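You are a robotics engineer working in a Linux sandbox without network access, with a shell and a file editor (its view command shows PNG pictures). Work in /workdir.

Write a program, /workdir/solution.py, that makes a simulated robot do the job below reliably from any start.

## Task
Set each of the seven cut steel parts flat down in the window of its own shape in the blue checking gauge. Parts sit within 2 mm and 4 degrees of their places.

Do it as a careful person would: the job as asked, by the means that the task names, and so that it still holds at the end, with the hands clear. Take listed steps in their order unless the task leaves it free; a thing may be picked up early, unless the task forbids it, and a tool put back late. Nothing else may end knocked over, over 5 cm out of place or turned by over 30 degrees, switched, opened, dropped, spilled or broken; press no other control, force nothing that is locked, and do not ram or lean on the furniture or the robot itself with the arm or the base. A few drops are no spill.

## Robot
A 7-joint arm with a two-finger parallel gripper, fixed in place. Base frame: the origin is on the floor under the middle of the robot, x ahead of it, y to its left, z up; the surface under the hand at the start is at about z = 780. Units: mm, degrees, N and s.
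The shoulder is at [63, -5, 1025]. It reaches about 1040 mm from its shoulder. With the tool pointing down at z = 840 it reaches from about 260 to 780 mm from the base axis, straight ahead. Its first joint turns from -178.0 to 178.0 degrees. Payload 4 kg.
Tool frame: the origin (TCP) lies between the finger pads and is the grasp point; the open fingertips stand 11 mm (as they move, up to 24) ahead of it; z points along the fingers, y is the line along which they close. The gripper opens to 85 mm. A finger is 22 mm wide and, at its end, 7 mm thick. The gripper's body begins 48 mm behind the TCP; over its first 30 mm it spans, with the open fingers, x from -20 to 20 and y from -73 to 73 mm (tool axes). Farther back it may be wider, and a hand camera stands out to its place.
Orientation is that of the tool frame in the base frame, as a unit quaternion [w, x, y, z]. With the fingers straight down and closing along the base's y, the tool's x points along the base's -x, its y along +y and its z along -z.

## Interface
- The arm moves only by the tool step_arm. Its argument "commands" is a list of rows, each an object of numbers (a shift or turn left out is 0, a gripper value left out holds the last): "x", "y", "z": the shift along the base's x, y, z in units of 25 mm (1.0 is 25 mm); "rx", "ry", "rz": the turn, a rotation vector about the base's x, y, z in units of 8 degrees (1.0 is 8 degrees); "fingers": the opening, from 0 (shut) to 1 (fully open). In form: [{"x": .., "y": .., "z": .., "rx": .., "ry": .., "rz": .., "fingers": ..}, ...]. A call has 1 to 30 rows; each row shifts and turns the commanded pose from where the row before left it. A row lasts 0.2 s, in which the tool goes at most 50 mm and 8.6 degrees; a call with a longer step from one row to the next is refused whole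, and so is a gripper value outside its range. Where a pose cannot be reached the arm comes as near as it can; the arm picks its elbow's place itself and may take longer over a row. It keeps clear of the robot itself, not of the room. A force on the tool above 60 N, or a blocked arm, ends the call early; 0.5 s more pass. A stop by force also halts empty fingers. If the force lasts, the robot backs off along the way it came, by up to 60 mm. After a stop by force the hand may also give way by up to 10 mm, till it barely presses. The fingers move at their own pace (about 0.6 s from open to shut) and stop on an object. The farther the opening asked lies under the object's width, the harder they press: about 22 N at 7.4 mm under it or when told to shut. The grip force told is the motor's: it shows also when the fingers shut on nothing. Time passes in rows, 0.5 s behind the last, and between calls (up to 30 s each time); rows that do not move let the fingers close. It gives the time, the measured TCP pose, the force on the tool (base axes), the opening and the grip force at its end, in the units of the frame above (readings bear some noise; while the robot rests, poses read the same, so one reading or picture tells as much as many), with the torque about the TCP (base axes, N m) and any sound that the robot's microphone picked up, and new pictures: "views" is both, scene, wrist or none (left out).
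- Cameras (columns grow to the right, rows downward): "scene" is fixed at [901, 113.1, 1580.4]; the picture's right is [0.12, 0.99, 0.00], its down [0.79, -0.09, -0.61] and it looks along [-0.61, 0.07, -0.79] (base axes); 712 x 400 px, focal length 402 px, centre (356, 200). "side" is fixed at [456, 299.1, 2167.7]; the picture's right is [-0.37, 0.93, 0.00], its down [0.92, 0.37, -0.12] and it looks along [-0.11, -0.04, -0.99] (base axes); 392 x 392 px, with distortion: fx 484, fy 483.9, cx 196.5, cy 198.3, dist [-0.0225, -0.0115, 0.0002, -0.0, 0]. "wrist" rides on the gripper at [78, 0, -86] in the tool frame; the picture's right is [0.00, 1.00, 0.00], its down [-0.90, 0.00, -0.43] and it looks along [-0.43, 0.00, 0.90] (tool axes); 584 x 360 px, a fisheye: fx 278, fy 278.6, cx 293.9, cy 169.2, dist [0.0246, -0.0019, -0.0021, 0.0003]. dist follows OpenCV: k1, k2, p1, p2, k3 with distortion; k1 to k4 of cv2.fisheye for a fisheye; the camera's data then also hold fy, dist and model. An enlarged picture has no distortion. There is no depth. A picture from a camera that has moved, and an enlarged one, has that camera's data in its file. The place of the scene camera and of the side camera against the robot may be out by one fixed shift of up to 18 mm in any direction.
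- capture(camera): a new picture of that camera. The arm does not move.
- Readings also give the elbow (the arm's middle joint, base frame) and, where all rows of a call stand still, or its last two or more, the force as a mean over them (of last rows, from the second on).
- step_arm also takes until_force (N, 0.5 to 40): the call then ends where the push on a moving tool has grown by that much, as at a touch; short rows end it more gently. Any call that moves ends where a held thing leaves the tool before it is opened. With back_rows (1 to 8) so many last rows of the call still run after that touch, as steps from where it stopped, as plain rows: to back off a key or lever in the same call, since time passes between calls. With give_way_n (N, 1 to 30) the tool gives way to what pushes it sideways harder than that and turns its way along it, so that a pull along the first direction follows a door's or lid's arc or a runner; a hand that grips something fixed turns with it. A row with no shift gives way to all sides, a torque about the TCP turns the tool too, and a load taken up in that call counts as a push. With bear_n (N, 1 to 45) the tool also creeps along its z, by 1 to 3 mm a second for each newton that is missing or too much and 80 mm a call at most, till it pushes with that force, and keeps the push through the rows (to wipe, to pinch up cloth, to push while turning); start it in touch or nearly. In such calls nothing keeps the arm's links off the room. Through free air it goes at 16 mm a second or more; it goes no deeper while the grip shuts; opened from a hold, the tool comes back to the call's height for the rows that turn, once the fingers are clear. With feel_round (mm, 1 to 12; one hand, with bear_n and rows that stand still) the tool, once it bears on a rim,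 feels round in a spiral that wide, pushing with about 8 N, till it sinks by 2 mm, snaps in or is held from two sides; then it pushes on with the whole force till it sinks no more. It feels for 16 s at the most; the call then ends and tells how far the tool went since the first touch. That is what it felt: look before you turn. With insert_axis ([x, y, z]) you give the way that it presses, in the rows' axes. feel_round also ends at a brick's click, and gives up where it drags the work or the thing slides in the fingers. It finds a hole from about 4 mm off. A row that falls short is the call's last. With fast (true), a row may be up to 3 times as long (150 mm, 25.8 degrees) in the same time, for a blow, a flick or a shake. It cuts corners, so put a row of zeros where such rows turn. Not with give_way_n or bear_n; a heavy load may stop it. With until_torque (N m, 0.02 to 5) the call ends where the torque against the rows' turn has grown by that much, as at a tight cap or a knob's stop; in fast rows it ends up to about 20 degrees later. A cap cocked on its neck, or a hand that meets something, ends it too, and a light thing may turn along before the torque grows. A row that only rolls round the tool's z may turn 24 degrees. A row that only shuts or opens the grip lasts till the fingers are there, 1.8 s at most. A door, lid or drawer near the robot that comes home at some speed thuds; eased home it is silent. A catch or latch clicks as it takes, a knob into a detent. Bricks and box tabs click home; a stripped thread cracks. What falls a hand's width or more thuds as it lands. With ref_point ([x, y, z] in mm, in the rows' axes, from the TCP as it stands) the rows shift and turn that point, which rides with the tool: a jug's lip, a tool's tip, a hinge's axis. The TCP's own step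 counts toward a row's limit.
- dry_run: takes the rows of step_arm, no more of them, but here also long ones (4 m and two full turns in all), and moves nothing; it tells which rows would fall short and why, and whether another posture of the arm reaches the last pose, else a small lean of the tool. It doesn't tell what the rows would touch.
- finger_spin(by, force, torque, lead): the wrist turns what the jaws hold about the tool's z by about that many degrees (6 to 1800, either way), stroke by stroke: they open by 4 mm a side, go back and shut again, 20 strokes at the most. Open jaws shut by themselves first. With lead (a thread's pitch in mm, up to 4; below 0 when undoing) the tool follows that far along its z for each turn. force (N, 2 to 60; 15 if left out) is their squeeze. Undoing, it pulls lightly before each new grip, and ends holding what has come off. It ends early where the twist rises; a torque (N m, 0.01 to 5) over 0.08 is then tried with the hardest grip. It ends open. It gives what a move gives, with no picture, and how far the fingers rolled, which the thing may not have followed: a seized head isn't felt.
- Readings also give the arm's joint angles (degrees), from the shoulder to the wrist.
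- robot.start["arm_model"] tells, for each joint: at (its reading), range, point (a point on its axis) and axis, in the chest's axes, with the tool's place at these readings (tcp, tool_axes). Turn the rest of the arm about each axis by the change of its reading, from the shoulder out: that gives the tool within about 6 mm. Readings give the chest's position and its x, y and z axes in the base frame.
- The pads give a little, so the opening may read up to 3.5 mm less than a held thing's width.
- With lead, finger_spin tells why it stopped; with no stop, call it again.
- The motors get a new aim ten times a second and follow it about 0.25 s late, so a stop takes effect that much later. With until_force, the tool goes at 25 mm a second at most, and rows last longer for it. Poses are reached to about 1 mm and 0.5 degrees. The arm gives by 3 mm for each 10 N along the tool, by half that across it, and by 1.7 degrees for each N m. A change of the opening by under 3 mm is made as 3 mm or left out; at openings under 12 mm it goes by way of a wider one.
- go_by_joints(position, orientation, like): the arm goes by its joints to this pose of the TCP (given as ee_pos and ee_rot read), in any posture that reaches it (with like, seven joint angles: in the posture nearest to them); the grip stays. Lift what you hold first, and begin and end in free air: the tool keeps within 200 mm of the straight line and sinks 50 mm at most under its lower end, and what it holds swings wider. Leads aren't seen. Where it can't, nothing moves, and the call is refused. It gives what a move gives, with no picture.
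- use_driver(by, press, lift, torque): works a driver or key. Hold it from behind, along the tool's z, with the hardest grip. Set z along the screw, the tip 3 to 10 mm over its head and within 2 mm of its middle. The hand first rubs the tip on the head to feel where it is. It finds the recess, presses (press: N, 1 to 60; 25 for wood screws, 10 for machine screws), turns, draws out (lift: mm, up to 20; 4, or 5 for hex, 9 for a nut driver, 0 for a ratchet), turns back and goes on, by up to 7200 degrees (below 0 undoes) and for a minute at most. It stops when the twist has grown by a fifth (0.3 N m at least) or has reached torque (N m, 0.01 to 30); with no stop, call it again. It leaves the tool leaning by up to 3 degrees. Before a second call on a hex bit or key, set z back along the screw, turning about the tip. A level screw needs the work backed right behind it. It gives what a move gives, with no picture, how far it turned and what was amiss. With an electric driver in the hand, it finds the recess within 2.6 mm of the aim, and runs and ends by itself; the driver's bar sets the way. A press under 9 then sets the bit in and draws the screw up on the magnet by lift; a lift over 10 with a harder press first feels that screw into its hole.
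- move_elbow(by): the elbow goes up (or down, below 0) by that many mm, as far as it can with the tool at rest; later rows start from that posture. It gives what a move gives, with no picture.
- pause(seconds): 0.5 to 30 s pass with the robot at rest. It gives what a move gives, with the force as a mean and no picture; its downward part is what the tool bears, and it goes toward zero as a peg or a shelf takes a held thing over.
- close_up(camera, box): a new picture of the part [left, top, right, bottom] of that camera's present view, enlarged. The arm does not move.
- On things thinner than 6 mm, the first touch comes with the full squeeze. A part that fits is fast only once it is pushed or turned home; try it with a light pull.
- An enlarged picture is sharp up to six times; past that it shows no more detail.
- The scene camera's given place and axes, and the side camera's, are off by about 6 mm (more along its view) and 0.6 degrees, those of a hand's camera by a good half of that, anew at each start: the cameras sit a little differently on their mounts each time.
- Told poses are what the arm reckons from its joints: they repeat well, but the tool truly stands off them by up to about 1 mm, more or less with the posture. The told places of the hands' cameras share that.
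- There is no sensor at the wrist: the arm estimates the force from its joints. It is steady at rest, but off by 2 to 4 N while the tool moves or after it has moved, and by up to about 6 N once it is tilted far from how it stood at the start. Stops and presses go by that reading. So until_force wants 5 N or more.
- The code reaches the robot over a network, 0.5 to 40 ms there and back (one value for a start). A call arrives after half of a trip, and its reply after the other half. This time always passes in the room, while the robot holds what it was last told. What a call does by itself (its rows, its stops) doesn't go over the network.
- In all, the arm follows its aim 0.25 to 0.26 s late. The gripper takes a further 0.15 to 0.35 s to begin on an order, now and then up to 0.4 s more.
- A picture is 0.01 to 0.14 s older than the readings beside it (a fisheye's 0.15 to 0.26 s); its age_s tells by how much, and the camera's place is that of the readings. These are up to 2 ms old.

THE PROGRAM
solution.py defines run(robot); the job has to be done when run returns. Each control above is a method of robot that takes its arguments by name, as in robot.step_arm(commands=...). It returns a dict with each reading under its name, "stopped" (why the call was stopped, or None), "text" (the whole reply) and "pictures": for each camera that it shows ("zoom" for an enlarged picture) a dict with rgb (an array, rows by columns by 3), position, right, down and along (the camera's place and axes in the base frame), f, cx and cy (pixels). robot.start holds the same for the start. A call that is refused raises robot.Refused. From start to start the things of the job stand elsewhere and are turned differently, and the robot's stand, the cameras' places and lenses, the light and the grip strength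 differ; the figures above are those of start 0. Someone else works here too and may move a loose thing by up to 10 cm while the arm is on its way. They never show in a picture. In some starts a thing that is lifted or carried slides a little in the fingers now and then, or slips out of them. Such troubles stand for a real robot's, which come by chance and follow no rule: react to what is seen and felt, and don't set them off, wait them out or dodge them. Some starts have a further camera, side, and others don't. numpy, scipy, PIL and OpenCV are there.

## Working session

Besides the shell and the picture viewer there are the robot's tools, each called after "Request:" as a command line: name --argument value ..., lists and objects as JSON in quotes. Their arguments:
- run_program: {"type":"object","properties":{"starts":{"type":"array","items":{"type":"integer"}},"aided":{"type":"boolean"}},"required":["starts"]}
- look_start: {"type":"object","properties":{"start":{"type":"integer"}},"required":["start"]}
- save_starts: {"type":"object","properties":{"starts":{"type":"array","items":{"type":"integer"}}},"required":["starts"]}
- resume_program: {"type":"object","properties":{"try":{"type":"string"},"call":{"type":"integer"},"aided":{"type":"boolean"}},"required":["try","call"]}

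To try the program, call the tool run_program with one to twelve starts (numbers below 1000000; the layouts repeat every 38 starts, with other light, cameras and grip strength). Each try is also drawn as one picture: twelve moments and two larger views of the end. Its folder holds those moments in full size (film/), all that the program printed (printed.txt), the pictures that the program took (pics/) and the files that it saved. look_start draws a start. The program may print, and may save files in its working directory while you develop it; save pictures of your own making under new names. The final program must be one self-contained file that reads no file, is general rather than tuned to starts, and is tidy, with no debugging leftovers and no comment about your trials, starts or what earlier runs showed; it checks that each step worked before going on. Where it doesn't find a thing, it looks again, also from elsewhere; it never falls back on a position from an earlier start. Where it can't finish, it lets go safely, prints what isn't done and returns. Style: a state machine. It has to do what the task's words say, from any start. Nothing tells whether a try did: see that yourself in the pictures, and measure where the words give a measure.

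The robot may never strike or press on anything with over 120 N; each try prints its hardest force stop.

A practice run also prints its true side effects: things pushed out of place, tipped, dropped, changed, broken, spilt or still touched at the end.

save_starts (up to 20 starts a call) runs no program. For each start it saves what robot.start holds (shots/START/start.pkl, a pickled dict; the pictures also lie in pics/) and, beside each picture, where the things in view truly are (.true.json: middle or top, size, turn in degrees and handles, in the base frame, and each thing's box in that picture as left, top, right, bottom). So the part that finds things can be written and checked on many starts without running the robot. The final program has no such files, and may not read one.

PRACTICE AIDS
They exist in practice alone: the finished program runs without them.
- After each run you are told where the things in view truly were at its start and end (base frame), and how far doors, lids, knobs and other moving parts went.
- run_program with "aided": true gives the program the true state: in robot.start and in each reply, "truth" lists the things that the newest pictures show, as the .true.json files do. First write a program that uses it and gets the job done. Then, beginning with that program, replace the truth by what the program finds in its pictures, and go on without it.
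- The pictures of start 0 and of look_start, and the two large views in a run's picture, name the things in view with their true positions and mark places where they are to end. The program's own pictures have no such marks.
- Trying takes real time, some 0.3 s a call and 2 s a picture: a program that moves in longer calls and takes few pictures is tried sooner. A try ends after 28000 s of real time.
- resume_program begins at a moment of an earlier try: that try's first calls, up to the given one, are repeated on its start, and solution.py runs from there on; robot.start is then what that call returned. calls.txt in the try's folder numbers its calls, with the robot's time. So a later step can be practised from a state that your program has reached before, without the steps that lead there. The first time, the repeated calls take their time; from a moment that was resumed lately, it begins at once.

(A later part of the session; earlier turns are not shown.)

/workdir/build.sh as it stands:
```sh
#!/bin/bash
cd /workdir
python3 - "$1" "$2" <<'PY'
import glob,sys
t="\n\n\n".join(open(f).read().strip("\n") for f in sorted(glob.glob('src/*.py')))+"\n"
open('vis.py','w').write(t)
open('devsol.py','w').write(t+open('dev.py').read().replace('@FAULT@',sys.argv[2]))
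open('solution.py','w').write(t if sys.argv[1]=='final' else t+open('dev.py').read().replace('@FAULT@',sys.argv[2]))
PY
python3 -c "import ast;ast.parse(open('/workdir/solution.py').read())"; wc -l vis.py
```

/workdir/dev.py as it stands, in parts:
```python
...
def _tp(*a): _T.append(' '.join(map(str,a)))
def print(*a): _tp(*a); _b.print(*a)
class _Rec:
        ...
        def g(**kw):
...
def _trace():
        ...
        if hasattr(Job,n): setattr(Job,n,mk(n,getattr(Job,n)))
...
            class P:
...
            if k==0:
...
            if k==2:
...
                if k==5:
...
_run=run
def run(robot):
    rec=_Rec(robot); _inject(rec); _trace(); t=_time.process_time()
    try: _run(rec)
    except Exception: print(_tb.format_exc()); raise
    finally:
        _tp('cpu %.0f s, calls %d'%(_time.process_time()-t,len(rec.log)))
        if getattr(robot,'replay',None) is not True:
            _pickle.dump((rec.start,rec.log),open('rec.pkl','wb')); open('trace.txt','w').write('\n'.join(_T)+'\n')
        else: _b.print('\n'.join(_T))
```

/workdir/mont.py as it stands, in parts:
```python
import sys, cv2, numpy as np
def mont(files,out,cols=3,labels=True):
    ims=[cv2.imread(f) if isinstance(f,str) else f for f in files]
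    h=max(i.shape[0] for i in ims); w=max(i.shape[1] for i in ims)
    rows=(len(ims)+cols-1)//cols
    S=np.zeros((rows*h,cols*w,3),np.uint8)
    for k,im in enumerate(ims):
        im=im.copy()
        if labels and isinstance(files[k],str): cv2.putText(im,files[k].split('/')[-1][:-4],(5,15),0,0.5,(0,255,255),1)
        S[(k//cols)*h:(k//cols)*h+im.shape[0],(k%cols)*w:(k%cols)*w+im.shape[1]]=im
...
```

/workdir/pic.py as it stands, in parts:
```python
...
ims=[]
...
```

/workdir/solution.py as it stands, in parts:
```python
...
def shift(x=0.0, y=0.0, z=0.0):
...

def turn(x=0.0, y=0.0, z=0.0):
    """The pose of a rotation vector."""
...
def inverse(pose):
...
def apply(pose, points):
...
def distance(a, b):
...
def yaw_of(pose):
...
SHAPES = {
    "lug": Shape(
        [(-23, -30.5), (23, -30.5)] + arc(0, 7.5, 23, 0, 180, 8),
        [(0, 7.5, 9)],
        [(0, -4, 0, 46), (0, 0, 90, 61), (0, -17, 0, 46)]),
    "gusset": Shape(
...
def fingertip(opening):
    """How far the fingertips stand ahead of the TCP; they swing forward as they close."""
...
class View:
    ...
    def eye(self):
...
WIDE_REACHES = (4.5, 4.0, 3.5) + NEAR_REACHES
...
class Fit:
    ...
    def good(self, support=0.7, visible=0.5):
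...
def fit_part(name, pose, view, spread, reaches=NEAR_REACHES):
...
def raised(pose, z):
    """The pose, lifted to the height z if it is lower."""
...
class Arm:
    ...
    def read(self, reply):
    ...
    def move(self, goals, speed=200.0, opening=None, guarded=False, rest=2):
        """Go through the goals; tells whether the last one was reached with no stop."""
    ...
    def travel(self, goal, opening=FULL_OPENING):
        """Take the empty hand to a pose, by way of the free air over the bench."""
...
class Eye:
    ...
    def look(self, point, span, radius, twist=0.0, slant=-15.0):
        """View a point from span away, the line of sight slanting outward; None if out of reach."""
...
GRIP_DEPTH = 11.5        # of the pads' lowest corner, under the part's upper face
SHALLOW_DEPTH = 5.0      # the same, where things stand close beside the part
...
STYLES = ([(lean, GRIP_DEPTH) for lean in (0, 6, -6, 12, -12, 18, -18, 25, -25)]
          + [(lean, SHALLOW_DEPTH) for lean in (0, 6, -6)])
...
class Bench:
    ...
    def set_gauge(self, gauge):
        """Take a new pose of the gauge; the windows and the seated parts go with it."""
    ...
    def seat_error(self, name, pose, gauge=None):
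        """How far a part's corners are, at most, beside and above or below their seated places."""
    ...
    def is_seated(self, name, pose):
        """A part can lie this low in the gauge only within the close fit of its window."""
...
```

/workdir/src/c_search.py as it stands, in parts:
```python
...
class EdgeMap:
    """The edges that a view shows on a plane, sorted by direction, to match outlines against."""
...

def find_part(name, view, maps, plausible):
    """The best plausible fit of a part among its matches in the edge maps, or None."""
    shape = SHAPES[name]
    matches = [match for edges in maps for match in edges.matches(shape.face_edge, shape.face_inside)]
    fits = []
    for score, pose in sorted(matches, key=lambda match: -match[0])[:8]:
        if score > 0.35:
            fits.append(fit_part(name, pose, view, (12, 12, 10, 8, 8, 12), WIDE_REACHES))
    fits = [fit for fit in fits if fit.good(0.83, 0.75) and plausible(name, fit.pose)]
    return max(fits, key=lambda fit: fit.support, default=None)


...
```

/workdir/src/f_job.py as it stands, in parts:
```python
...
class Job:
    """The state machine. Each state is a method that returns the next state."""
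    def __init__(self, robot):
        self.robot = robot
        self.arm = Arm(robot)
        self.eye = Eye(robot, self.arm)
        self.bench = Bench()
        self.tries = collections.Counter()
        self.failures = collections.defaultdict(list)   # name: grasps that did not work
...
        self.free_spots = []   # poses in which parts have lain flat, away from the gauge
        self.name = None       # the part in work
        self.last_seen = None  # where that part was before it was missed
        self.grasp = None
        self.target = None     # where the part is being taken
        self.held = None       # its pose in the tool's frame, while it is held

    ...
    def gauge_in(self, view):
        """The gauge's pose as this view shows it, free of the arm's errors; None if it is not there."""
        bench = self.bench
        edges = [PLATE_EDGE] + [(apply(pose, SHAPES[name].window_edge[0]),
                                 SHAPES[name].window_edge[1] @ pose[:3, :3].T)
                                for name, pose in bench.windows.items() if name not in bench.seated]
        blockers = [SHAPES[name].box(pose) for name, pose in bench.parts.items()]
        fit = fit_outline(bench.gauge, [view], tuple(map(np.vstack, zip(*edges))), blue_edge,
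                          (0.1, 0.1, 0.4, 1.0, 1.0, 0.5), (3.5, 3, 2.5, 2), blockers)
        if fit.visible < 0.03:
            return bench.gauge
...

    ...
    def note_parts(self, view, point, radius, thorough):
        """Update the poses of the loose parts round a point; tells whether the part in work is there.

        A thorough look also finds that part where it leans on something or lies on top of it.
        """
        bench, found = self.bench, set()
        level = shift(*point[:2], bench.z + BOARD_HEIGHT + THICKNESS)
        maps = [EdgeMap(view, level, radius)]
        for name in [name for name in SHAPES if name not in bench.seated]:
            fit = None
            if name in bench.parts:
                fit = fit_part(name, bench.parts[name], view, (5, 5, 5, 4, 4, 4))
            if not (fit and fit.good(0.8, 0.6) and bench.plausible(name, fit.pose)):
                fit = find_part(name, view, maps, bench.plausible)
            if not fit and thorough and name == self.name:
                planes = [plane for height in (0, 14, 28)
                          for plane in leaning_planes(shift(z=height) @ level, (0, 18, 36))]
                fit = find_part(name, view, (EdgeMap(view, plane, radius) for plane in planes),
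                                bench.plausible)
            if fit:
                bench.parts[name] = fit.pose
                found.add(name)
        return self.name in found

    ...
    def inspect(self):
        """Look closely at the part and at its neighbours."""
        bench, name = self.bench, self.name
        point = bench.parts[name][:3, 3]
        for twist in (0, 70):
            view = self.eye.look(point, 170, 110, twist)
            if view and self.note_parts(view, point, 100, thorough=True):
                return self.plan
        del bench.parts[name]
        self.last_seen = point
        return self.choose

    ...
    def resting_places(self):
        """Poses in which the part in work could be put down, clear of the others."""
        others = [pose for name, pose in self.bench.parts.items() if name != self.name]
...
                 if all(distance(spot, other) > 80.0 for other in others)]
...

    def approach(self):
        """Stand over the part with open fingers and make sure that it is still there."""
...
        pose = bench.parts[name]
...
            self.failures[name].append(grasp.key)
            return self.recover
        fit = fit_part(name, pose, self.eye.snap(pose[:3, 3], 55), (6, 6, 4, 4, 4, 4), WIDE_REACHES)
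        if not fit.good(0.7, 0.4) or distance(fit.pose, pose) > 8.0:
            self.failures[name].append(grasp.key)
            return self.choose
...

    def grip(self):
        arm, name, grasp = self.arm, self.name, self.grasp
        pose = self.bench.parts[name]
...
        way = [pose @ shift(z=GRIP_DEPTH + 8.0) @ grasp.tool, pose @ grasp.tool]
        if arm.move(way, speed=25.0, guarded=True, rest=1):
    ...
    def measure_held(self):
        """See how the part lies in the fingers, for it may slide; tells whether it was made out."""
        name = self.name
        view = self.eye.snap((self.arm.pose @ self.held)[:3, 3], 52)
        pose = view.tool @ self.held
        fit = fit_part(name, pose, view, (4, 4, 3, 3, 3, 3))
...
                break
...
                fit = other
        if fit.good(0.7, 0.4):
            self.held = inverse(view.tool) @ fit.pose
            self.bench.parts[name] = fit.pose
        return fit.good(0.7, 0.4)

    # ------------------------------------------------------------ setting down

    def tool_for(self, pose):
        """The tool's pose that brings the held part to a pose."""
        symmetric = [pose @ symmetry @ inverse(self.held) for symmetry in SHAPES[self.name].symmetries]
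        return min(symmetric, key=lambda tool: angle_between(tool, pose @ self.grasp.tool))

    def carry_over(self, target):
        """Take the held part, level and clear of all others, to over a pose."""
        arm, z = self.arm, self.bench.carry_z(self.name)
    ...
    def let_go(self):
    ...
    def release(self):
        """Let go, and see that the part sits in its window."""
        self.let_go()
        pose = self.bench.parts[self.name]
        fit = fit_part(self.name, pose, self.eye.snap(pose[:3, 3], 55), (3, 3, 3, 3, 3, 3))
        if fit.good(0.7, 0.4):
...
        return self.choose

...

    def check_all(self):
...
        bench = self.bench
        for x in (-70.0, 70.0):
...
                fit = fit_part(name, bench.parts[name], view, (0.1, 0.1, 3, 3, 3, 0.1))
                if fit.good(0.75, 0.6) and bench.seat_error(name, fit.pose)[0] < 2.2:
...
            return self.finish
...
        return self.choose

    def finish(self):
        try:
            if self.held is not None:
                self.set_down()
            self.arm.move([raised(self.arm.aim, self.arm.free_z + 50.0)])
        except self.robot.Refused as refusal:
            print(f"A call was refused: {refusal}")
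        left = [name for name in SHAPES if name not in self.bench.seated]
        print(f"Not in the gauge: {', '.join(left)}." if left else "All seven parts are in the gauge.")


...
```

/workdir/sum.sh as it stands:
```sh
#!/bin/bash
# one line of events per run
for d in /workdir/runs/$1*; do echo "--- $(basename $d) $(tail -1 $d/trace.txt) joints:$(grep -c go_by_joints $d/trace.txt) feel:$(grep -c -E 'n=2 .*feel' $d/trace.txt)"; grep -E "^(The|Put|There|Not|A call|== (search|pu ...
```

```bash
cd /workdir && python3 - <<'E'
s=open('src/f_job.py').read()
def rep(old,new):
    global s
    assert s.count(old)==1,(s.count(old),old)
    s=s.replace(old,new)

# in-hand fit after a slide
rep('''        fit = fit_part(name, pose, view, (4, 4, 3, 3, 3, 3))
        if not fit.good(0.8, 0.4):
            pads = view.tool @ shift(z=fingertip(self.grasp.width) - GRIP_DEPTH / 2)
            planes = [pads @ shift(z=slide) @ turn(y=tip) @ inverse(pads) @ pose
                      for slide in (0, 6) for tip in (0, -15, 15, -30, 30)]
            other = find_part(name, view, (EdgeMap(view, plane, 25) for plane in planes),
                              lambda _, found: distance(found, pose) < 35.0, visible=0.4)
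            if other and other.support > fit.support:
                fit = other
        if fit.good(0.7, 0.4):
''','''        fit = fit_part(name, pose, view, (4, 4, 3, 3, 3, 3))
        pads = view.tool @ shift(z=fingertip(self.grasp.width) - SHALLOW_DEPTH)
        for tip, along, down in itertools.product((0, 12, -12, 24, -24), (0, 6, -6), (0, 5)):
            if fit.good(0.88, 0.4):
                break
            slid = pads @ shift(x=along, z=down) @ turn(y=tip) @ inverse(pads) @ pose
            other = fit_part(name, slid, view, (8, 8, 4, 5, 5, 5), WIDE_REACHES)
            if other.good(fit.support + 0.03, 0.4):
                fit = other
        if fit.good(0.7, 0.4):
''')

# gauge check
rep("return fit.pose if fit.support > 0.4 else None","return fit.pose if fit.support > 0.7 else None")

# free spots
rep('''        others = [pose for name, pose in self.bench.parts.items() if name != self.name]
        return [spot @ turn(z=yaw) for spot in self.free_spots[:3] for yaw in range(0, 360, 60)
                if all(distance(spot, other) > 80.0 for other in others)]
''','''        others = [pose for name, pose in self.bench.parts.items() if name != self.name]
        spots = [spot for spot in self.free_spots
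                 if all(distance(spot, other) > 80.0 for other in others)]
        spots.sort(key=lambda spot: distance(spot, self.arm.pose))
        return [spot @ turn(z=yaw) for spot in spots[:4] for yaw in range(0, 360, 60)]
''')

# approach: guarded last descent
rep('''        if not self.arm.travel(pose @ shift(z=32.0) @ grasp.tool, grasp.opening):
            self.failures[name].append(grasp.key)
''','''        over = pose @ shift(z=32.0) @ grasp.tool
        if not (arm.travel(raised(over, arm.free_z), grasp.opening)
                and arm.move([over], speed=25.0, guarded=True, rest=3)):
            self.failures[name].append(grasp.key)
''')
rep('''        bench, name, grasp = self.bench, self.name, self.grasp
        pose = bench.parts[name]
        over =''','''        arm, bench, name, grasp = self.arm, self.bench, self.name, self.grasp
        pose = bench.parts[name]
        over =''')
rep('''        if bench.is_seated(name, fit.pose):
            bench.seated.add(name)
            return self.choose
        return self.grip

    def grip(self):
        arm, name, grasp = self.arm, self.name, self.grasp
        pose = self.bench.parts[name]
''','''        return self.choose if self.note_if_seated(fit.pose) else self.grip

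    def grip(self):
        arm, name, grasp = self.arm, self.name, self.grasp
        pose = self.bench.parts[name]
        self.confirmed.clear()
''')
rep('''        if fit.good(0.7, 0.4) and bench.is_seated(name, fit.pose):
            bench.parts[name] = fit.pose
            bench.seated.add(name)
            print(f"The {name} is in its window.")
        return self.choose
''','''        if fit.good(0.7, 0.4):
            self.note_if_seated(fit.pose)
        return self.choose

    def note_if_seated(self, pose):
        """Take note of a close look at the part in work; tells whether it sits in its window."""
        bench, name = self.bench, self.name
        bench.parts[name] = pose
        if bench.is_seated(name, pose):
            print(f"The {name} is in its window.")
            bench.seated.add(name)
            self.confirmed.add(name)
        return name in bench.seated
''')
rep('''        bench.parts[name] = fit.pose
        return self.choose if self.note_if_seated''','''        return self.choose if self.note_if_seated''')
rep('''        bench, name = self.bench, self.name
        self.let_go()
        pose = bench.parts[name]
        fit = fit_part(name, pose, self.eye''','''        self.let_go()
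        pose = self.bench.parts[self.name]
        fit = fit_part(self.name, pose, self.eye''')
rep('''        self.free_spots = []   #''','''        self.confirmed = set() # parts seen in their windows since the hand last took hold of one
        self.free_spots = []   #''')
old=s[s.index("    def check_all(self):"):s.index("    def finish(self):")]
rep(old,'''    def check_all(self):
        """Look over the gauge once more; a part that may have stirred is taken in hand again."""
        bench = self.bench
        for x in (-70.0, 70.0):
            doubtful = bench.seated - self.confirmed
            point = apply(bench.gauge, np.array([x, 0.0, 0.0]))
            view = self.eye.look(point, 220, 140, slant=-25.0) if doubtful else None
            for name in doubtful if view else []:
                fit = fit_part(name, bench.parts[name], view, (0.1, 0.1, 3, 3, 3, 0.1))
                if fit.good(0.75, 0.6) and bench.seat_error(name, fit.pose)[0] < 2.2:
                    self.confirmed.add(name)
        if bench.seated <= self.confirmed:
            return self.finish
        bench.seated &= self.confirmed
        return self.choose

''')
open('src/f_job.py','w').write(s)

s=open('src/c_search.py').read()
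rep("def find_part(name, view, maps, plausible, visible=0.75):","def find_part(name, view, maps, plausible):")
rep("fit.good(0.83, visible)","fit.good(0.83, 0.75)")
open('src/c_search.py','w').write(s)

# fault injection for practice builds only
s=open('dev.py').read()
s=s.replace("_run=run\n",'''_FAULT='@FAULT@'
def _inject(rec):
    import random
    rnd=random.Random(int(sum(rec.start['ee_pos'])*10)+int(np.asarray(rec.start['pictures']['wrist']['rgb']).sum())); left=[5]
    if 'drop' in _FAULT:
        oc=Job.carry_over
        def carry_over(s,target):
            if left[0]<=0 or rnd.random()>0.6 or not s.bench.is_seated(s.name,target): return oc(s,target)
            left[0]-=1; real=rec.step_arm; r=s.arm.robot
            class P:
                Refused=rec.Refused
                def step_arm(_,commands,**k):
                    mv=[i for i,c in enumerate(commands) if abs(c.get('x',0))+abs(c.get('y',0))>1e-3] or [0]
                    i=mv[min(len(mv)-1,int(len(mv)*rnd.uniform(0.05,0.9)))]
                    c=[dict(x) for x in commands[:i+4]]; c[i]['fingers']=min(1,(s.arm.opening+12)/85)
                    _tp('   INJECT drop'); real(commands=c); out=dict(real(commands=[{'fingers':0},{},{}])); out['stopped']='the held thing left the tool'; return out
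            s.arm.robot=P()
            try: return oc(s,target)
            finally: s.arm.robot=r
        Job.carry_over=carry_over
    if 'misc' in _FAULT:
        op=Job.plan; done=set()
        def plan(s):
            k=len(s.bench.seated)
            if k in done: return op(s)
            done.add(k); b=s.bench
            if k==0:
                _tp('   INJECT aside'); r=op(s); s.target=shift(*b.parts[s.name][:3,3])@turn(z=yaw_of(b.parts[s.name])+20); return r
            if k in(1,4):
                _tp('   INJECT part belief'); a=rnd.uniform(0,6.3); d=rnd.uniform(30,100); b.parts[s.name]=shift(d*np.cos(a),d*np.sin(a))@b.parts[s.name]
            if k==2:
                _tp('   INJECT gauge belief'); a=rnd.uniform(0,6.3); d=rnd.uniform(5,40); b.set_gauge(shift(d*np.cos(a),d*np.sin(a))@b.gauge)
            if k in(3,5,6):
                _tp('   INJECT other grip'); g=SHAPES[s.name].grips; keep=rnd.choice(g[1:]); s.failures[s.name]+=[(x,f) for x in g if x!=keep for f in(0,180)]*5
                if k==5:
                    _tp('   INJECT shallow'); old=STYLES[:]; STYLES[:]=[x for x in old if x[1]==SHALLOW_DEPTH]; r=op(s); STYLES[:]=old; return r
            return op(s)
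        Job.plan=plan
_run=run
''')
s=s.replace("_trace(); rec=_Rec(robot); t=","rec=_Rec(robot); _inject(rec); _trace(); t=")
open('dev.py','w').write(s)
s=open('build.sh').read()
s=s.replace('python3 - "$1"','python3 - "$1" "$2"').replace("open('dev.py').read()","open('dev.py').read().replace('@FAULT@',sys.argv[2])")
open('build.sh','w').write(s)
E
./build.sh dev drop && grep -n "_FAULT=" solution.py
```

```text
1279 vis.py
1329:_FAULT='drop'
```

Request:
run_program --starts '[54,55,56,57,58,59,61,62]'

```text
start 54: the program ran to its end; ended at 517 s after 237 calls; force stops 0; side effects: none; picture: runs/012_start54/film.png
truly, at the start (base frame, mm): cut lug middle [611.0, 163.0, 795.0], turned -25.0 degrees; cut gusset middle [140.0, 557.0, 795.0], turned -176.0 degrees; cut angle middle [640.0, 288.0, 795.0], turned 104.0 degrees; cut tee middle [353.0, 606.0, 795.0], turned -103.0 degrees; cut flange middle [697.0, 203.0, 795.0], turned -2.0 degrees; cut link middle [242.0, 517.0, 795.0], turned 119.0 degrees; cut fork middle [267.0, 682.0, 795.0], turned -58.0 degrees; narrow parts board middle [641.0, 228.0, 782.0], turned -49.0 degrees; tape measure middle [774.0, 131.0, 813.0], turned 35.0 degrees; marker pen middle [760.0, 322.0, 789.0], turned -33.0 degrees
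truly, at the end (base frame, mm): cut lug middle [400.0, 506.0, 803.0], turned 135.0 degrees; cut gusset middle [316.0, 501.0, 804.0], turned -94.0 degrees; cut angle middle [410.0, 369.0, 803.0], turned 45.0 degrees; cut tee middle [479.0, 301.0, 803.0], turned -156.0 degrees; cut flange middle [343.0, 437.0, 803.0], turned 15.0 degrees; cut link middle [500.0, 404.0, 803.0], turned -60.0 degrees; cut fork middle [549.0, 358.0, 803.0], turned -45.0 degrees; checking gauge middle [442.0, 400.0, 792.0], turned -45.0 degrees; wide parts board middle [249.0, 591.0, 782.0], turned -52.0 degrees; wire brush middle [455.0, 641.0, 794.0], turned 128.0 degrees; sanding block middle [636.0, 453.0, 795.0], turned -53.0 degrees; narrow parts board middle [641.0, 228.0, 782.0], turned -49.0 degrees; marker pen middle [760.0, 322.0, 789.0], turned -33.0 degrees; near right strap middle [719.0, 678.0, 805.0], turned to -0.0 degrees (shut 0.0, open 50.0); near right strap nut middle [746.0, 677.0, 812.0], turned -45.0 degrees; spanner middle [254.0, 849.0, 784.0], turned -39.0 degrees
truly, parts that move: near right strap turns from 0 (shut) to 50 (open) degrees: -0 at the start, -0 to -0 on the way, -0 at the end; near left strap turns from 0 (shut) to 50 (open) degrees: 0 at the start, 0 to 0 on the way, 0 at the end
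The lug is in its window.
The angle is in its window.
The flange has slipped from the fingers.
The flange is in its window.
The link has slipped from the fingers.
The link is in its window.
The gusset has slipped from the fingers.
The tee is in its window.
The fork has slipped from the fingers.
The fork is in its window.
Not in the gauge: gusset.

start 55: the program ran to its end; ended at 356 s after 228 calls; force stops 0; side effects: none; picture: runs/012_start55/film.png
truly, at the start (base frame, mm): cut lug middle [634.0, 93.0, 795.0], turned 3.0 degrees; cut gusset middle [211.0, 573.0, 795.0], turned 32.0 degrees; cut angle middle [656.0, 229.0, 795.0], turned -37.0 degrees; cut tee middle [353.0, 568.0, 795.0], turned -69.0 degrees; cut flange middle [725.0, 168.0, 795.0], turned 170.0 degrees; cut link middle [258.0, 496.0, 795.0], turned 112.0 degrees; cut fork middle [308.0, 652.0, 795.0], turned 163.0 degrees; narrow parts board middle [649.0, 166.0, 782.0], turned -41.0 degrees; tape measure middle [810.0, 95.0, 813.0], turned 35.0 degrees
truly, at the end (base frame, mm): cut lug middle [435.0, 471.0, 803.0], turned 135.0 degrees; cut gusset middle [490.0, 417.0, 803.0], turned -45.0 degrees; cut angle middle [446.0, 333.0, 803.0], turned 46.0 degrees; cut tee middle [515.0, 266.0, 803.0], turned -155.0 degrees; cut flange middle [379.0, 401.0, 803.0], turned -165.0 degrees; cut link middle [535.0, 368.0, 803.0], turned -60.0 degrees; cut fork middle [584.0, 323.0, 803.0], turned -45.0 degrees; checking gauge middle [477.0, 364.0, 792.0], turned -45.0 degrees; wire brush middle [491.0, 605.0, 794.0], turned 128.0 degrees; wide parts board middle [278.0, 561.0, 782.0], turned -58.0 degrees; sanding block middle [672.0, 417.0, 795.0], turned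 -53.0 degrees; narrow parts board middle [649.0, 166.0, 782.0], turned -41.0 degrees; near right strap middle [754.0, 642.0, 805.0], turned to -0.0 degrees (shut 0.0, open 50.0); marker pen middle [795.0, 286.0, 789.0], turned -33.0 degrees; near right strap nut middle [781.0, 641.0, 812.0], turned -45.0 degrees; spanner middle [290.0, 813.0, 784.0], turned -39.0 degrees
truly, parts that move: near right strap turns from 0 (shut) to 50 (open) degrees: -0 at the start, -0 to -0 on the way, -0 at the end; near left strap turns from 0 (shut) to 50 (open) degrees: 0 at the start, 0 to 0 on the way, 0 at the end
The lug is in its window.
The angle has slipped from the fingers.
The angle has slipped from the fingers.
The angle is in its window.
The flange has slipped from the fingers.
The flange has slipped from the fingers.
The flange has slipped from the fingers.
The flange is in its window.
The gusset has slipped from the fingers.
The gusset is in its window.
The tee is in its window.
The link is in its window.
The fork is in its window.
All seven parts are in the gauge.

start 56: the program ran to its end; ended at 342 s after 221 calls; force stops 0; side effects: none; picture: runs/012_start56/film.png
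truly, at the start (base frame, mm): cut lug middle [632.0, 75.0, 795.0], turned 60.0 degrees; cut gusset middle [223.0, 514.0, 795.0], turned 17.0 degrees; cut angle middle [714.0, 204.0, 795.0], turned -42.0 degrees; cut tee middle [392.0, 523.0, 795.0], turned -50.0 degrees; cut flange middle [755.0, 115.0, 795.0], turned 46.0 degrees; cut link middle [336.0, 457.0, 795.0], turned -175.0 degrees; cut fork middle [321.0, 624.0, 795.0], turned 174.0 degrees; checking gauge middle [513.0, 329.0, 792.0], turned -45.0 degrees; wide parts board middle [325.0, 516.0, 782.0], turned -45.0 degrees; wire brush middle [526.0, 570.0, 794.0], turned 128.0 degrees; sanding block middle [707.0, 382.0, 795.0], turned -53.0 degrees; narrow parts board middle [702.0, 142.0, 782.0], turned -46.0 degrees
truly, at the end (base frame, mm): cut lug middle [471.0, 435.0, 803.0], turned 135.0 degrees; cut gusset middle [525.0, 381.0, 803.0], turned -45.0 degrees; cut angle middle [481.0, 298.0, 803.0], turned 45.0 degrees; cut tee middle [549.0, 231.0, 803.0], turned -155.0 degrees; cut flange middle [414.0, 366.0, 803.0], turned -165.0 degrees; cut link middle [570.0, 333.0, 803.0], turned -60.0 degrees; cut fork middle [619.0, 288.0, 803.0], turned -45.0 degrees; checking gauge middle [513.0, 329.0, 792.0], turned -45.0 degrees; wide parts board middle [325.0, 516.0, 782.0], turned -45.0 degrees; wire brush middle [526.0, 570.0, 794.0], turned 128.0 degrees; sanding block middle [707.0, 382.0, 795.0], turned -53.0 degrees; narrow parts board middle [702.0, 142.0, 782.0], turned -46.0 degrees; marker pen middle [831.0, 251.0, 789.0], turned -33.0 degrees; near right strap middle [789.0, 607.0, 805.0], turned to -0.0 degrees (shut 0.0, open 50.0); near right strap nut middle [816.0, 606.0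, 812.0], turned -45.0 degrees; spanner middle [325.0, 778.0, 784.0], turned -39.0 degrees
truly, parts that move: near right strap turns from 0 (shut) to 50 (open) degrees: -0 at the start, -0 to -0 on the way, -0 at the end; near left strap turns from 0 (shut) to 50 (open) degrees: 0 at the start, 0 to 0 on the way, 0 at the end
The lug has slipped from the fingers.
The lug is in its window.
The tee has slipped from the fingers.
The tee has slipped from the fingers.
The tee has slipped from the fingers.
The tee is in its window.
The gusset is in its window.
The link has slipped from the fingers.
The link is in its window.
The angle is in its window.
The flange is in its window.
The fork is in its window.
All seven parts are in the gauge.

start 57: the program ran to its end; ended at 335 s after 223 calls; force stops 0; side effects: none; picture: runs/012_start57/film.png
truly, at the start (base frame, mm): cut lug middle [538.0, 115.0, 795.0], turned -62.0 degrees; cut gusset middle [98.0, 595.0, 795.0], turned 22.0 degrees; cut angle middle [570.0, 269.0, 795.0], turned -6.0 degrees; cut tee middle [249.0, 583.0, 795.0], turned -50.0 degrees; cut flange middle [662.0, 227.0, 795.0], turned 24.0 degrees; cut link middle [177.0, 508.0, 795.0], turned 125.0 degrees; cut fork middle [183.0, 656.0, 795.0], turned -4.0 degrees; checking gauge middle [371.0, 400.0, 792.0], turned -45.0 degrees; wide parts board middle [182.0, 576.0, 782.0], turned -45.0 degrees; sanding block middle [566.0, 453.0, 795.0], turned -53.0 degrees; wire brush middle [385.0, 640.0, 794.0], turned 128.0 degrees; narrow parts board middle [570.0, 199.0, 782.0], turned -46.0 degrees
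truly, at the end (base frame, mm): cut lug middle [329.0, 507.0, 803.0], turned 135.0 degrees; cut gusset middle [384.0, 451.0, 803.0], turned -45.0 degrees; cut angle middle [341.0, 369.0, 803.0], turned 45.0 degrees; cut tee middle [408.0, 301.0, 803.0], turned -155.0 degrees; cut flange middle [273.0, 436.0, 803.0], turned -165.0 degrees; cut link middle [429.0, 404.0, 803.0], turned -60.0 degrees; cut fork middle [479.0, 358.0, 803.0], turned -45.0 degrees; checking gauge middle [371.0, 400.0, 792.0], turned -45.0 degrees; wide parts board middle [182.0, 576.0, 782.0], turned -45.0 degrees; wire brush middle [385.0, 640.0, 794.0], turned 128.0 degrees; sanding block middle [566.0, 453.0, 795.0], turned -53.0 degrees; narrow parts board middle [570.0, 199.0, 782.0], turned -46.0 degrees; near right strap middle [648.0, 678.0, 805.0], turned to -0.0 degrees (shut 0.0, open 50.0); marker pen middle [689.0, 322.0, 789.0], turned -33.0 degrees; near right strap nut middle [675.0, 677.0, 812.0], turned -45.0 degrees; spanner middle [184.0, 849.0, 784.0], turned -39.0 degrees
truly, parts that move: near right strap turns from 0 (shut) to 50 (open) degrees: -0 at the start, -0 to -0 on the way, -0 at the end; near left strap turns from 0 (shut) to 50 (open) degrees: 0 at the start, 0 to 0 on the way, 0 at the end
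The lug is in its window.
The fork has slipped from the fingers.
The fork has slipped from the fingers.
The fork has slipped from the fingers.
The fork has slipped from the fingers.
The fork has slipped from the fingers.
The fork is in its window.
The gusset is in its window.
The flange has slipped from the fingers.
The flange is in its window.
The angle is in its window.
The tee is in its window.
The link has slipped from the fingers.
The link is in its window.
All seven parts are in the gauge.

start 58: the program ran to its end; ended at 335 s after 218 calls; force stops 0; side effects: none; picture: runs/012_start58/film.png
truly, at the start (base frame, mm): cut lug middle [665.0, 96.0, 795.0], turned 73.0 degrees; cut gusset middle [264.0, 478.0, 795.0], turned -72.0 degrees; cut angle middle [707.0, 180.0, 795.0], turned -51.0 degrees; cut tee middle [415.0, 507.0, 795.0], turned -46.0 degrees; cut flange middle [749.0, 30.0, 794.0], turned -23.0 degrees; cut link middle [349.0, 427.0, 795.0], turned 129.0 degrees; cut fork middle [334.0, 551.0, 795.0], turned -17.0 degrees; narrow parts board middle [730.0, 115.0, 782.0], turned -49.0 degrees; checking gauge middle [548.0, 293.0, 792.0], turned -45.0 degrees
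truly, at the end (base frame, mm): cut lug middle [506.0, 400.0, 803.0], turned 135.0 degrees; cut gusset middle [561.0, 346.0, 803.0], turned -45.0 degrees; cut angle middle [517.0, 262.0, 803.0], turned 45.0 degrees; cut tee middle [585.0, 195.0, 803.0], turned -155.0 degrees; cut flange middle [449.0, 331.0, 803.0], turned 15.0 degrees; cut link middle [607.0, 298.0, 803.0], turned -60.0 degrees; cut fork middle [654.0, 252.0, 803.0], turned -45.0 degrees; checking gauge middle [548.0, 293.0, 792.0], turned -45.0 degrees; wide parts board middle [349.0, 495.0, 782.0], turned -41.0 degrees; wire brush middle [562.0, 534.0, 794.0], turned 128.0 degrees; sanding block middle [742.0, 346.0, 795.0], turned -53.0 degrees; narrow parts board middle [730.0, 115.0, 782.0], turned -49.0 degrees; marker pen middle [866.0, 216.0, 789.0], turned -33.0 degrees; near right strap middle [825.0, 572.0, 805.0], turned to -0.0 degrees (shut 0.0, open 50.0); near right strap nut middle [852.0, 571.0, 812.0], turned -45.0 degrees; spanner middle [361.0, 743.0, 784.0], turned -39.0 degrees
truly, parts that move: near right strap turns from 0 (shut) to 50 (open) degrees: -0 at the start, -0 to -0 on the way, -0 at the end; near left strap turns from 0 (shut) to 50 (open) degrees: 0 at the start, 0 to 0 on the way, 0 at the end
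The lug has slipped from the fingers.
The lug has slipped from the fingers.
The lug has slipped from the fingers.
The lug is in its window.
The fork has slipped from the fingers.
The fork has slipped from the fingers.
The fork is in its window.
The gusset is in its window.
The tee is in its window.
The angle is in its window.
The link is in its window.
The flange is in its window.
All seven parts are in the gauge.

start 59: the program ran to its end; ended at 315 s after 219 calls; force stops 0; side effects: none; picture: runs/012_start59/film.png
truly, at the start (base frame, mm): cut lug middle [636.0, 169.0, 795.0], turned -171.0 degrees; cut gusset middle [212.0, 569.0, 795.0], turned -91.0 degrees; cut angle middle [674.0, 262.0, 795.0], turned 16.0 degrees; cut tee middle [356.0, 559.0, 795.0], turned -50.0 degrees; cut flange middle [745.0, 171.0, 795.0], turned -142.0 degrees; cut link middle [295.0, 475.0, 795.0], turned -66.0 degrees; cut fork middle [297.0, 618.0, 795.0], turned -37.0 degrees; checking gauge middle [477.0, 364.0, 792.0], turned -45.0 degrees; narrow parts board middle [648.0, 179.0, 782.0], turned -48.0 degrees
truly, at the end (base frame, mm): cut lug middle [436.0, 471.0, 803.0], turned 135.0 degrees; cut gusset middle [489.0, 417.0, 803.0], turned -45.0 degrees; cut angle middle [447.0, 333.0, 803.0], turned 45.0 degrees; cut tee middle [514.0, 266.0, 803.0], turned -155.0 degrees; cut flange middle [378.0, 401.0, 803.0], turned 15.0 degrees; cut link middle [535.0, 368.0, 803.0], turned -60.0 degrees; cut fork middle [584.0, 322.0, 803.0], turned -45.0 degrees; checking gauge middle [477.0, 364.0, 792.0], turned -45.0 degrees; wide parts board middle [290.0, 552.0, 782.0], turned -45.0 degrees; wire brush middle [491.0, 605.0, 794.0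], turned 128.0 degrees; sanding block middle [672.0, 417.0, 795.0], turned -53.0 degrees; narrow parts board middle [648.0, 179.0, 782.0], turned -48.0 degrees; near right strap middle [754.0, 643.0, 805.0], turned to -0.0 degrees (shut 0.0, open 50.0); marker pen middle [795.0, 287.0, 789.0], turned -33.0 degrees; near right strap nut middle [781.0, 642.0, 812.0], turned -45.0 degrees; spanner middle [290.0, 814.0, 784.0], turned -39.0 degrees
truly, parts that move: near right strap turns from 0 (shut) to 50 (open) degrees: -0 at the start, -0 to -0 on the way, -0 at the end; near left strap turns from 0 (shut) to 50 (open) degrees: 0 at the start, 0 to 0 on the way, 0 at the end
The lug has slipped from the fingers.
The lug has slipped from the fingers.
The lug has slipped from the fingers.
The lug has slipped from the fingers.
The lug has slipped from the fingers.
The lug is in its window.
The fork is in its window.
The link is in its window.
The gusset is in its window.
The tee is in its window.
The angle is in its window.
The flange is in its window.
All seven parts are in the gauge.

start 61: the program ran to its end; ended at 295 s after 199 calls; force stops 0; side effects: none; picture: runs/012_start61/film.png
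truly, at the start (base frame, mm): cut lug middle [627.0, 139.0, 795.0], turned 77.0 degrees; cut gusset middle [192.0, 578.0, 795.0], turned 45.0 degrees; cut angle middle [640.0, 260.0, 795.0], turned -34.0 degrees; cut tee middle [327.0, 587.0, 795.0], turned -50.0 degrees; cut flange middle [711.0, 243.0, 795.0], turned -49.0 degrees; cut link middle [243.0, 492.0, 795.0], turned -93.0 degrees; cut fork middle [268.0, 647.0, 795.0], turned -37.0 degrees; wide parts board middle [260.0, 580.0, 782.0], turned -45.0 degrees; checking gauge middle [442.0, 400.0, 792.0], turned -45.0 degrees
truly, at the end (base frame, mm): cut lug middle [400.0, 507.0, 803.0], turned 135.0 degrees; cut gusset middle [454.0, 452.0, 803.0], turned -45.0 degrees; cut angle middle [411.0, 368.0, 803.0], turned 45.0 degrees; cut tee middle [479.0, 301.0, 803.0], turned -155.0 degrees; cut flange middle [343.0, 436.0, 803.0], turned 15.0 degrees; cut link middle [500.0, 404.0, 803.0], turned -60.0 degrees; cut fork middle [548.0, 358.0, 803.0], turned -45.0 degrees; checking gauge middle [442.0, 400.0, 792.0], turned -45.0 degrees; wide parts board middle [260.0, 580.0, 782.0], turned -45.0 degrees; wire brush middle [455.0, 641.0, 794.0], turned 128.0 degrees; sanding block middle [636.0, 453.0, 795.0], turned -53.0 degrees; narrow parts board middle [636.0, 197.0, 782.0], turned -38.0 degrees; marker pen middle [760.0, 322.0, 789.0], turned -33.0 degrees; near right strap middle [719.0, 678.0, 805.0], turned to -0.0 degrees (shut 0.0, open 50.0); near right strap nut middle [746.0, 677.0, 812.0], turned -45.0 degrees; spanner middle [254.0, 849.0, 784.0], turned -39.0 degrees
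truly, parts that move: near right strap turns from 0 (shut) to 50 (open) degrees: -0 at the start, -0 to -0 on the way, -0 at the end; near left strap turns from 0 (shut) to 50 (open) degrees: 0 at the start, 0 to 0 on the way, 0 at the end
The lug is in its window.
The fork has slipped from the fingers.
The fork has slipped from the fingers.
The fork has slipped from the fingers.
The fork has slipped from the fingers.
The fork has slipped from the fingers.
The fork is in its window.
The link is in its window.
The angle is in its window.
The tee is in its window.
The gusset is in its window.
The flange is in its window.
All seven parts are in the gauge.

start 62: the program ran to its end; ended at 325 s after 202 calls; force stops 0; side effects: none; picture: runs/012_start62/film.png
truly, at the start (base frame, mm): cut lug middle [507.0, 233.0, 795.0], turned -90.0 degrees; cut gusset middle [122.0, 584.0, 795.0], turned -157.0 degrees; cut angle middle [651.0, 242.0, 795.0], turned -109.0 degrees; cut tee middle [295.0, 626.0, 795.0], turned -55.0 degrees; cut flange middle [585.0, 157.0, 794.0], turned -94.0 degrees; cut link middle [216.0, 558.0, 795.0], turned 120.0 degrees; cut fork middle [262.0, 708.0, 795.0], turned 34.0 degrees; narrow parts board middle [572.0, 254.0, 782.0], turned -48.0 degrees; tape measure middle [739.0, 166.0, 813.0], turned 35.0 degrees
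truly, at the end (base frame, mm): cut lug middle [365.0, 541.0, 803.0], turned 135.0 degrees; cut gusset middle [420.0, 487.0, 803.0], turned -45.0 degrees; cut angle middle [375.0, 404.0, 803.0], turned 45.0 degrees; cut tee middle [443.0, 336.0, 803.0], turned -155.0 degrees; cut flange middle [308.0, 471.0, 803.0], turned 15.0 degrees; cut link middle [464.0, 440.0, 803.0], turned -60.0 degrees; cut fork middle [513.0, 393.0, 803.0], turned -45.0 degrees; checking gauge middle [407.0, 435.0, 792.0], turned -45.0 degrees; wide parts board middle [228.0, 625.0, 782.0], turned -50.0 degrees; wire brush middle [420.0, 676.0, 794.0], turned 128.0 degrees; sanding block middle [601.0, 488.0, 795.0], turned -53.0 degrees; narrow parts board middle [572.0, 254.0, 782.0], turned -48.0 degrees; marker pen middle [725.0, 357.0, 789.0], turned -33.0 degrees; near right strap middle [684.0, 713.0, 805.0], turned to -0.0 degrees (shut 0.0, open 50.0); near right strap nut middle [711.0, 712.0, 812.0], turned -45.0 degrees; spanner middle [219.0, 884.0, 784.0], turned -39.0 degrees
truly, parts that move: near right strap turns from 0 (shut) to 50 (open) degrees: -0 at the start, -0 to -0 on the way, -0 at the end; near left strap turns from 0 (shut) to 50 (open) degrees: 0 at the start, 0 to 0 on the way, 0 at the end
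The lug is in its window.
The flange has slipped from the fingers.
The flange is in its window.
The angle has slipped from the fingers.
The angle has slipped from the fingers.
The angle has slipped from the fingers.
The angle is in its window.
The gusset is in its window.
The tee is in its window.
The link is in its window.
The fork has slipped from the fingers.
The fork is in its window.
All seven parts are in the gauge.
```

```bash
cd /workdir; ./sum.sh 012 | grep -v slipped; grep -A34 "== dropped gusset" runs/012_start54/trace.txt | cut -c1-150
```

```text
--- 012_start54 cpu 161 s, calls 237 joints:1 feel:0
== search gusset 
== search gusset 
== search gusset 
== search gusset 
== search gusset 
== search gusset 
== search gusset 
== search gusset 
Not in the gauge: gusset.
--- 012_start55 cpu 12 s, calls 228 joints:1 feel:0
--- 012_start56 cpu 13 s, calls 221 joints:1 feel:0
--- 012_start57 cpu 12 s, calls 223 joints:0 feel:0
--- 012_start58 cpu 19 s, calls 218 joints:1 feel:0
--- 012_start59 cpu 13 s, calls 219 joints:0 feel:0
--- 012_start61 cpu 11 s, calls 199 joints:0 feel:0
--- 012_start62 cpu 11 s, calls 202 joints:1 feel:0
== dropped gusset 
The gusset has slipped from the fingers.
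== recover gusset 
   #130 step_arm n=4 t=216 pos [407.3, 465.9, 879.5] j [49, 45, -8, 70, 6, 65, 17] w 0.0 F [-1.6, -0.2, 0.8] 
== choose gusset 
== inspect gusset 
   #131 step_arm n=6 t=217 pos [398.5, 433.4, 879.3] j [50, 41, -3, 78, 2, 60, -1] w 85.3 F [-0.9, -0.1, -0.5] 
   #132 close_up
      fit gusset (413.0 452.8 801.5 yaw -59.9 tilt 1.6) sup 0.14 vis 1.00
   #133 step_arm n=15 t=228 pos [459.9, 432.5, 879.0] j [32, 58, -25, 50, 8, 86, 71] w 85.3 F [-1.1, 0.5, -1.2] 
   #134 close_up
      fit gusset (412.8 452.7 801.9 yaw -63.7 tilt 1.9) sup 0.17 vis 1.00
== choose gusset 
== search gusset 
   #135 step_arm n=15 t=239 pos [387.3, 419.8, 974.7] j [47, 24, -7, 92, 4, 49, -3] w 85.3 F [0.5, 2.1, 0.7] 
   #136 close_up
      found gusset (450.4 451.4 822.9 yaw -45.3 tilt 22.3) sup 0.95 vis 1.00 13.2s
      fit tee (352.9 605.9 807.2 yaw -103.6 tilt 0.6) sup 0.99 vis 1.00
== inspect gusset 
   #137 step_arm n=6 t=255 pos [429.5, 423.2, 898.9] j [47, 41, -4, 74, 3, 65, -2] w 85.3 F [0.0, -0.7, 2.0] 
   #138 close_up
      fit gusset (454.5 448.5 812.5 yaw -46.4 tilt 28.2) sup 0.56 vis 1.00
   #139 step_arm n=14 t=266 pos [489.6, 418.7, 889.8] j [30, 59, -25, 45, 8, 89, 71] w 85.3 F [-1.4, -0.7, 0.9] 
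   #140 close_up
      fit gusset (456.3 451.1 821.2 yaw -48.5 tilt 28.6) sup 0.64 vis 1.00
== choose gusset 
== search gusset 
   #141 step_arm n=6 t=276 pos [469.9, 401.4, 998.2] j [23, 38, -27, 68, 3, 71, 64] w 85.3 F [0.3, 2.5, 0.2] 
   #142 close_up
      found gusset (454.8 451.9 820.3 yaw -44.9 tilt 5.8) sup 0.87 vis 1.00 0.1s
      fit tee (353.5 605.8 808.5 yaw -103.7 tilt 3.1) sup 1.00 vis 0.28
== inspect gusset 
   #143 step_arm n=13 t=279 pos [433.5, 424.8, 897.4] j [46, 42, -6, 73, 4, 65, -3] w 85.3 F [0.9, 1.1, -1.6] 
   #144 close_up
      fit gusset (457.5 453.3 811.8 yaw -44.7 tilt 7.3) sup 0.66 vis 1.00
```

```bash
cd /workdir && grep -B12 "== dropped gusset" runs/012_start54/trace.txt | cut -c1-150; grep -E "found gusset|== search" runs/012_start54/trace.txt | cut -c1-120; python3 pic.py 012_start54 3 0.8 132 134 136 138 140 142
```

```text
      fit gusset (140.1 557.7 804.5 yaw -175.8 tilt 0.5) sup 0.99 vis 1.00
== grip gusset 
   #124 step_arm n=8 t=205 pos [147.7, 566.4, 814.9] j [92, 49, 20, 77, -18, 57, -109] w 55.2 F [1.5, 0.7, 1.7] 
   #125 step_arm n=5 t=207 pos [147.7, 566.4, 815.1] j [92, 49, 20, 77, -18, 57, -109] w 41.2 F [1.4, 1.1, 1.7] 
== lift gusset 
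   #126 step_arm n=6 t=209 pos [147.5, 566.1, 857.4] j [93, 46, 23, 75, -18, 62, -110] w 41.2 F [-0.6, 1.7, -3.6] 
   #127 close_up
      fit gusset (140.0 557.2 846.4 yaw -175.8 tilt 0.1) sup 0.93 vis 1.00
== carry gusset 
   INJECT drop
   #128 step_arm n=15 t=212 pos [406.5, 466.4, 857.9] j [49, 47, -8, 72, 7, 62, 16] w 53.5 F [-0.7, 1.9, 0.4] 
   #129 step_arm n=3 t=214 pos [407.2, 465.8, 857.8] j [49, 47, -8, 72, 7, 62, 16] w 0.0 F [-0.4, 0.7, -0.8] 
== dropped gusset 
== search lug 
      found gusset (139.1 557.0 803.2 yaw -175.5 tilt 0.8) sup 0.99 vis 1.00 0.1s
== search gusset 
      found gusset (450.4 451.4 822.9 yaw -45.3 tilt 22.3) sup 0.95 vis 1.00 13.2s
== search gusset 
      found gusset (454.8 451.9 820.3 yaw -44.9 tilt 5.8) sup 0.87 vis 1.00 0.1s
== search gusset 
      found gusset (454.9 452.1 817.1 yaw -44.9 tilt 2.9) sup 0.90 vis 1.00 0.1s
== search gusset 
      found gusset (455.2 452.5 814.9 yaw -44.9 tilt 2.0) sup 0.91 vis 1.00 0.1s
== search gusset 
      found gusset (455.0 451.3 818.2 yaw -46.1 tilt 15.0) sup 0.91 vis 1.00 0.1s
== search gusset 
      found gusset (455.2 452.1 814.6 yaw -44.8 tilt 3.1) sup 0.91 vis 1.00 0.1s
== search gusset 
      found gusset (455.4 452.3 814.6 yaw -44.9 tilt 0.8) sup 0.92 vis 1.00 0.1s
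== search gusset 
      found gusset (455.1 452.2 814.5 yaw -45.0 tilt 1.0) sup 0.92 vis 1.00 0.1s
      found gusset (325.4 511.6 814.6 yaw -101.1 tilt 37.3) sup 0.95 vis 1.00 0.1s
```

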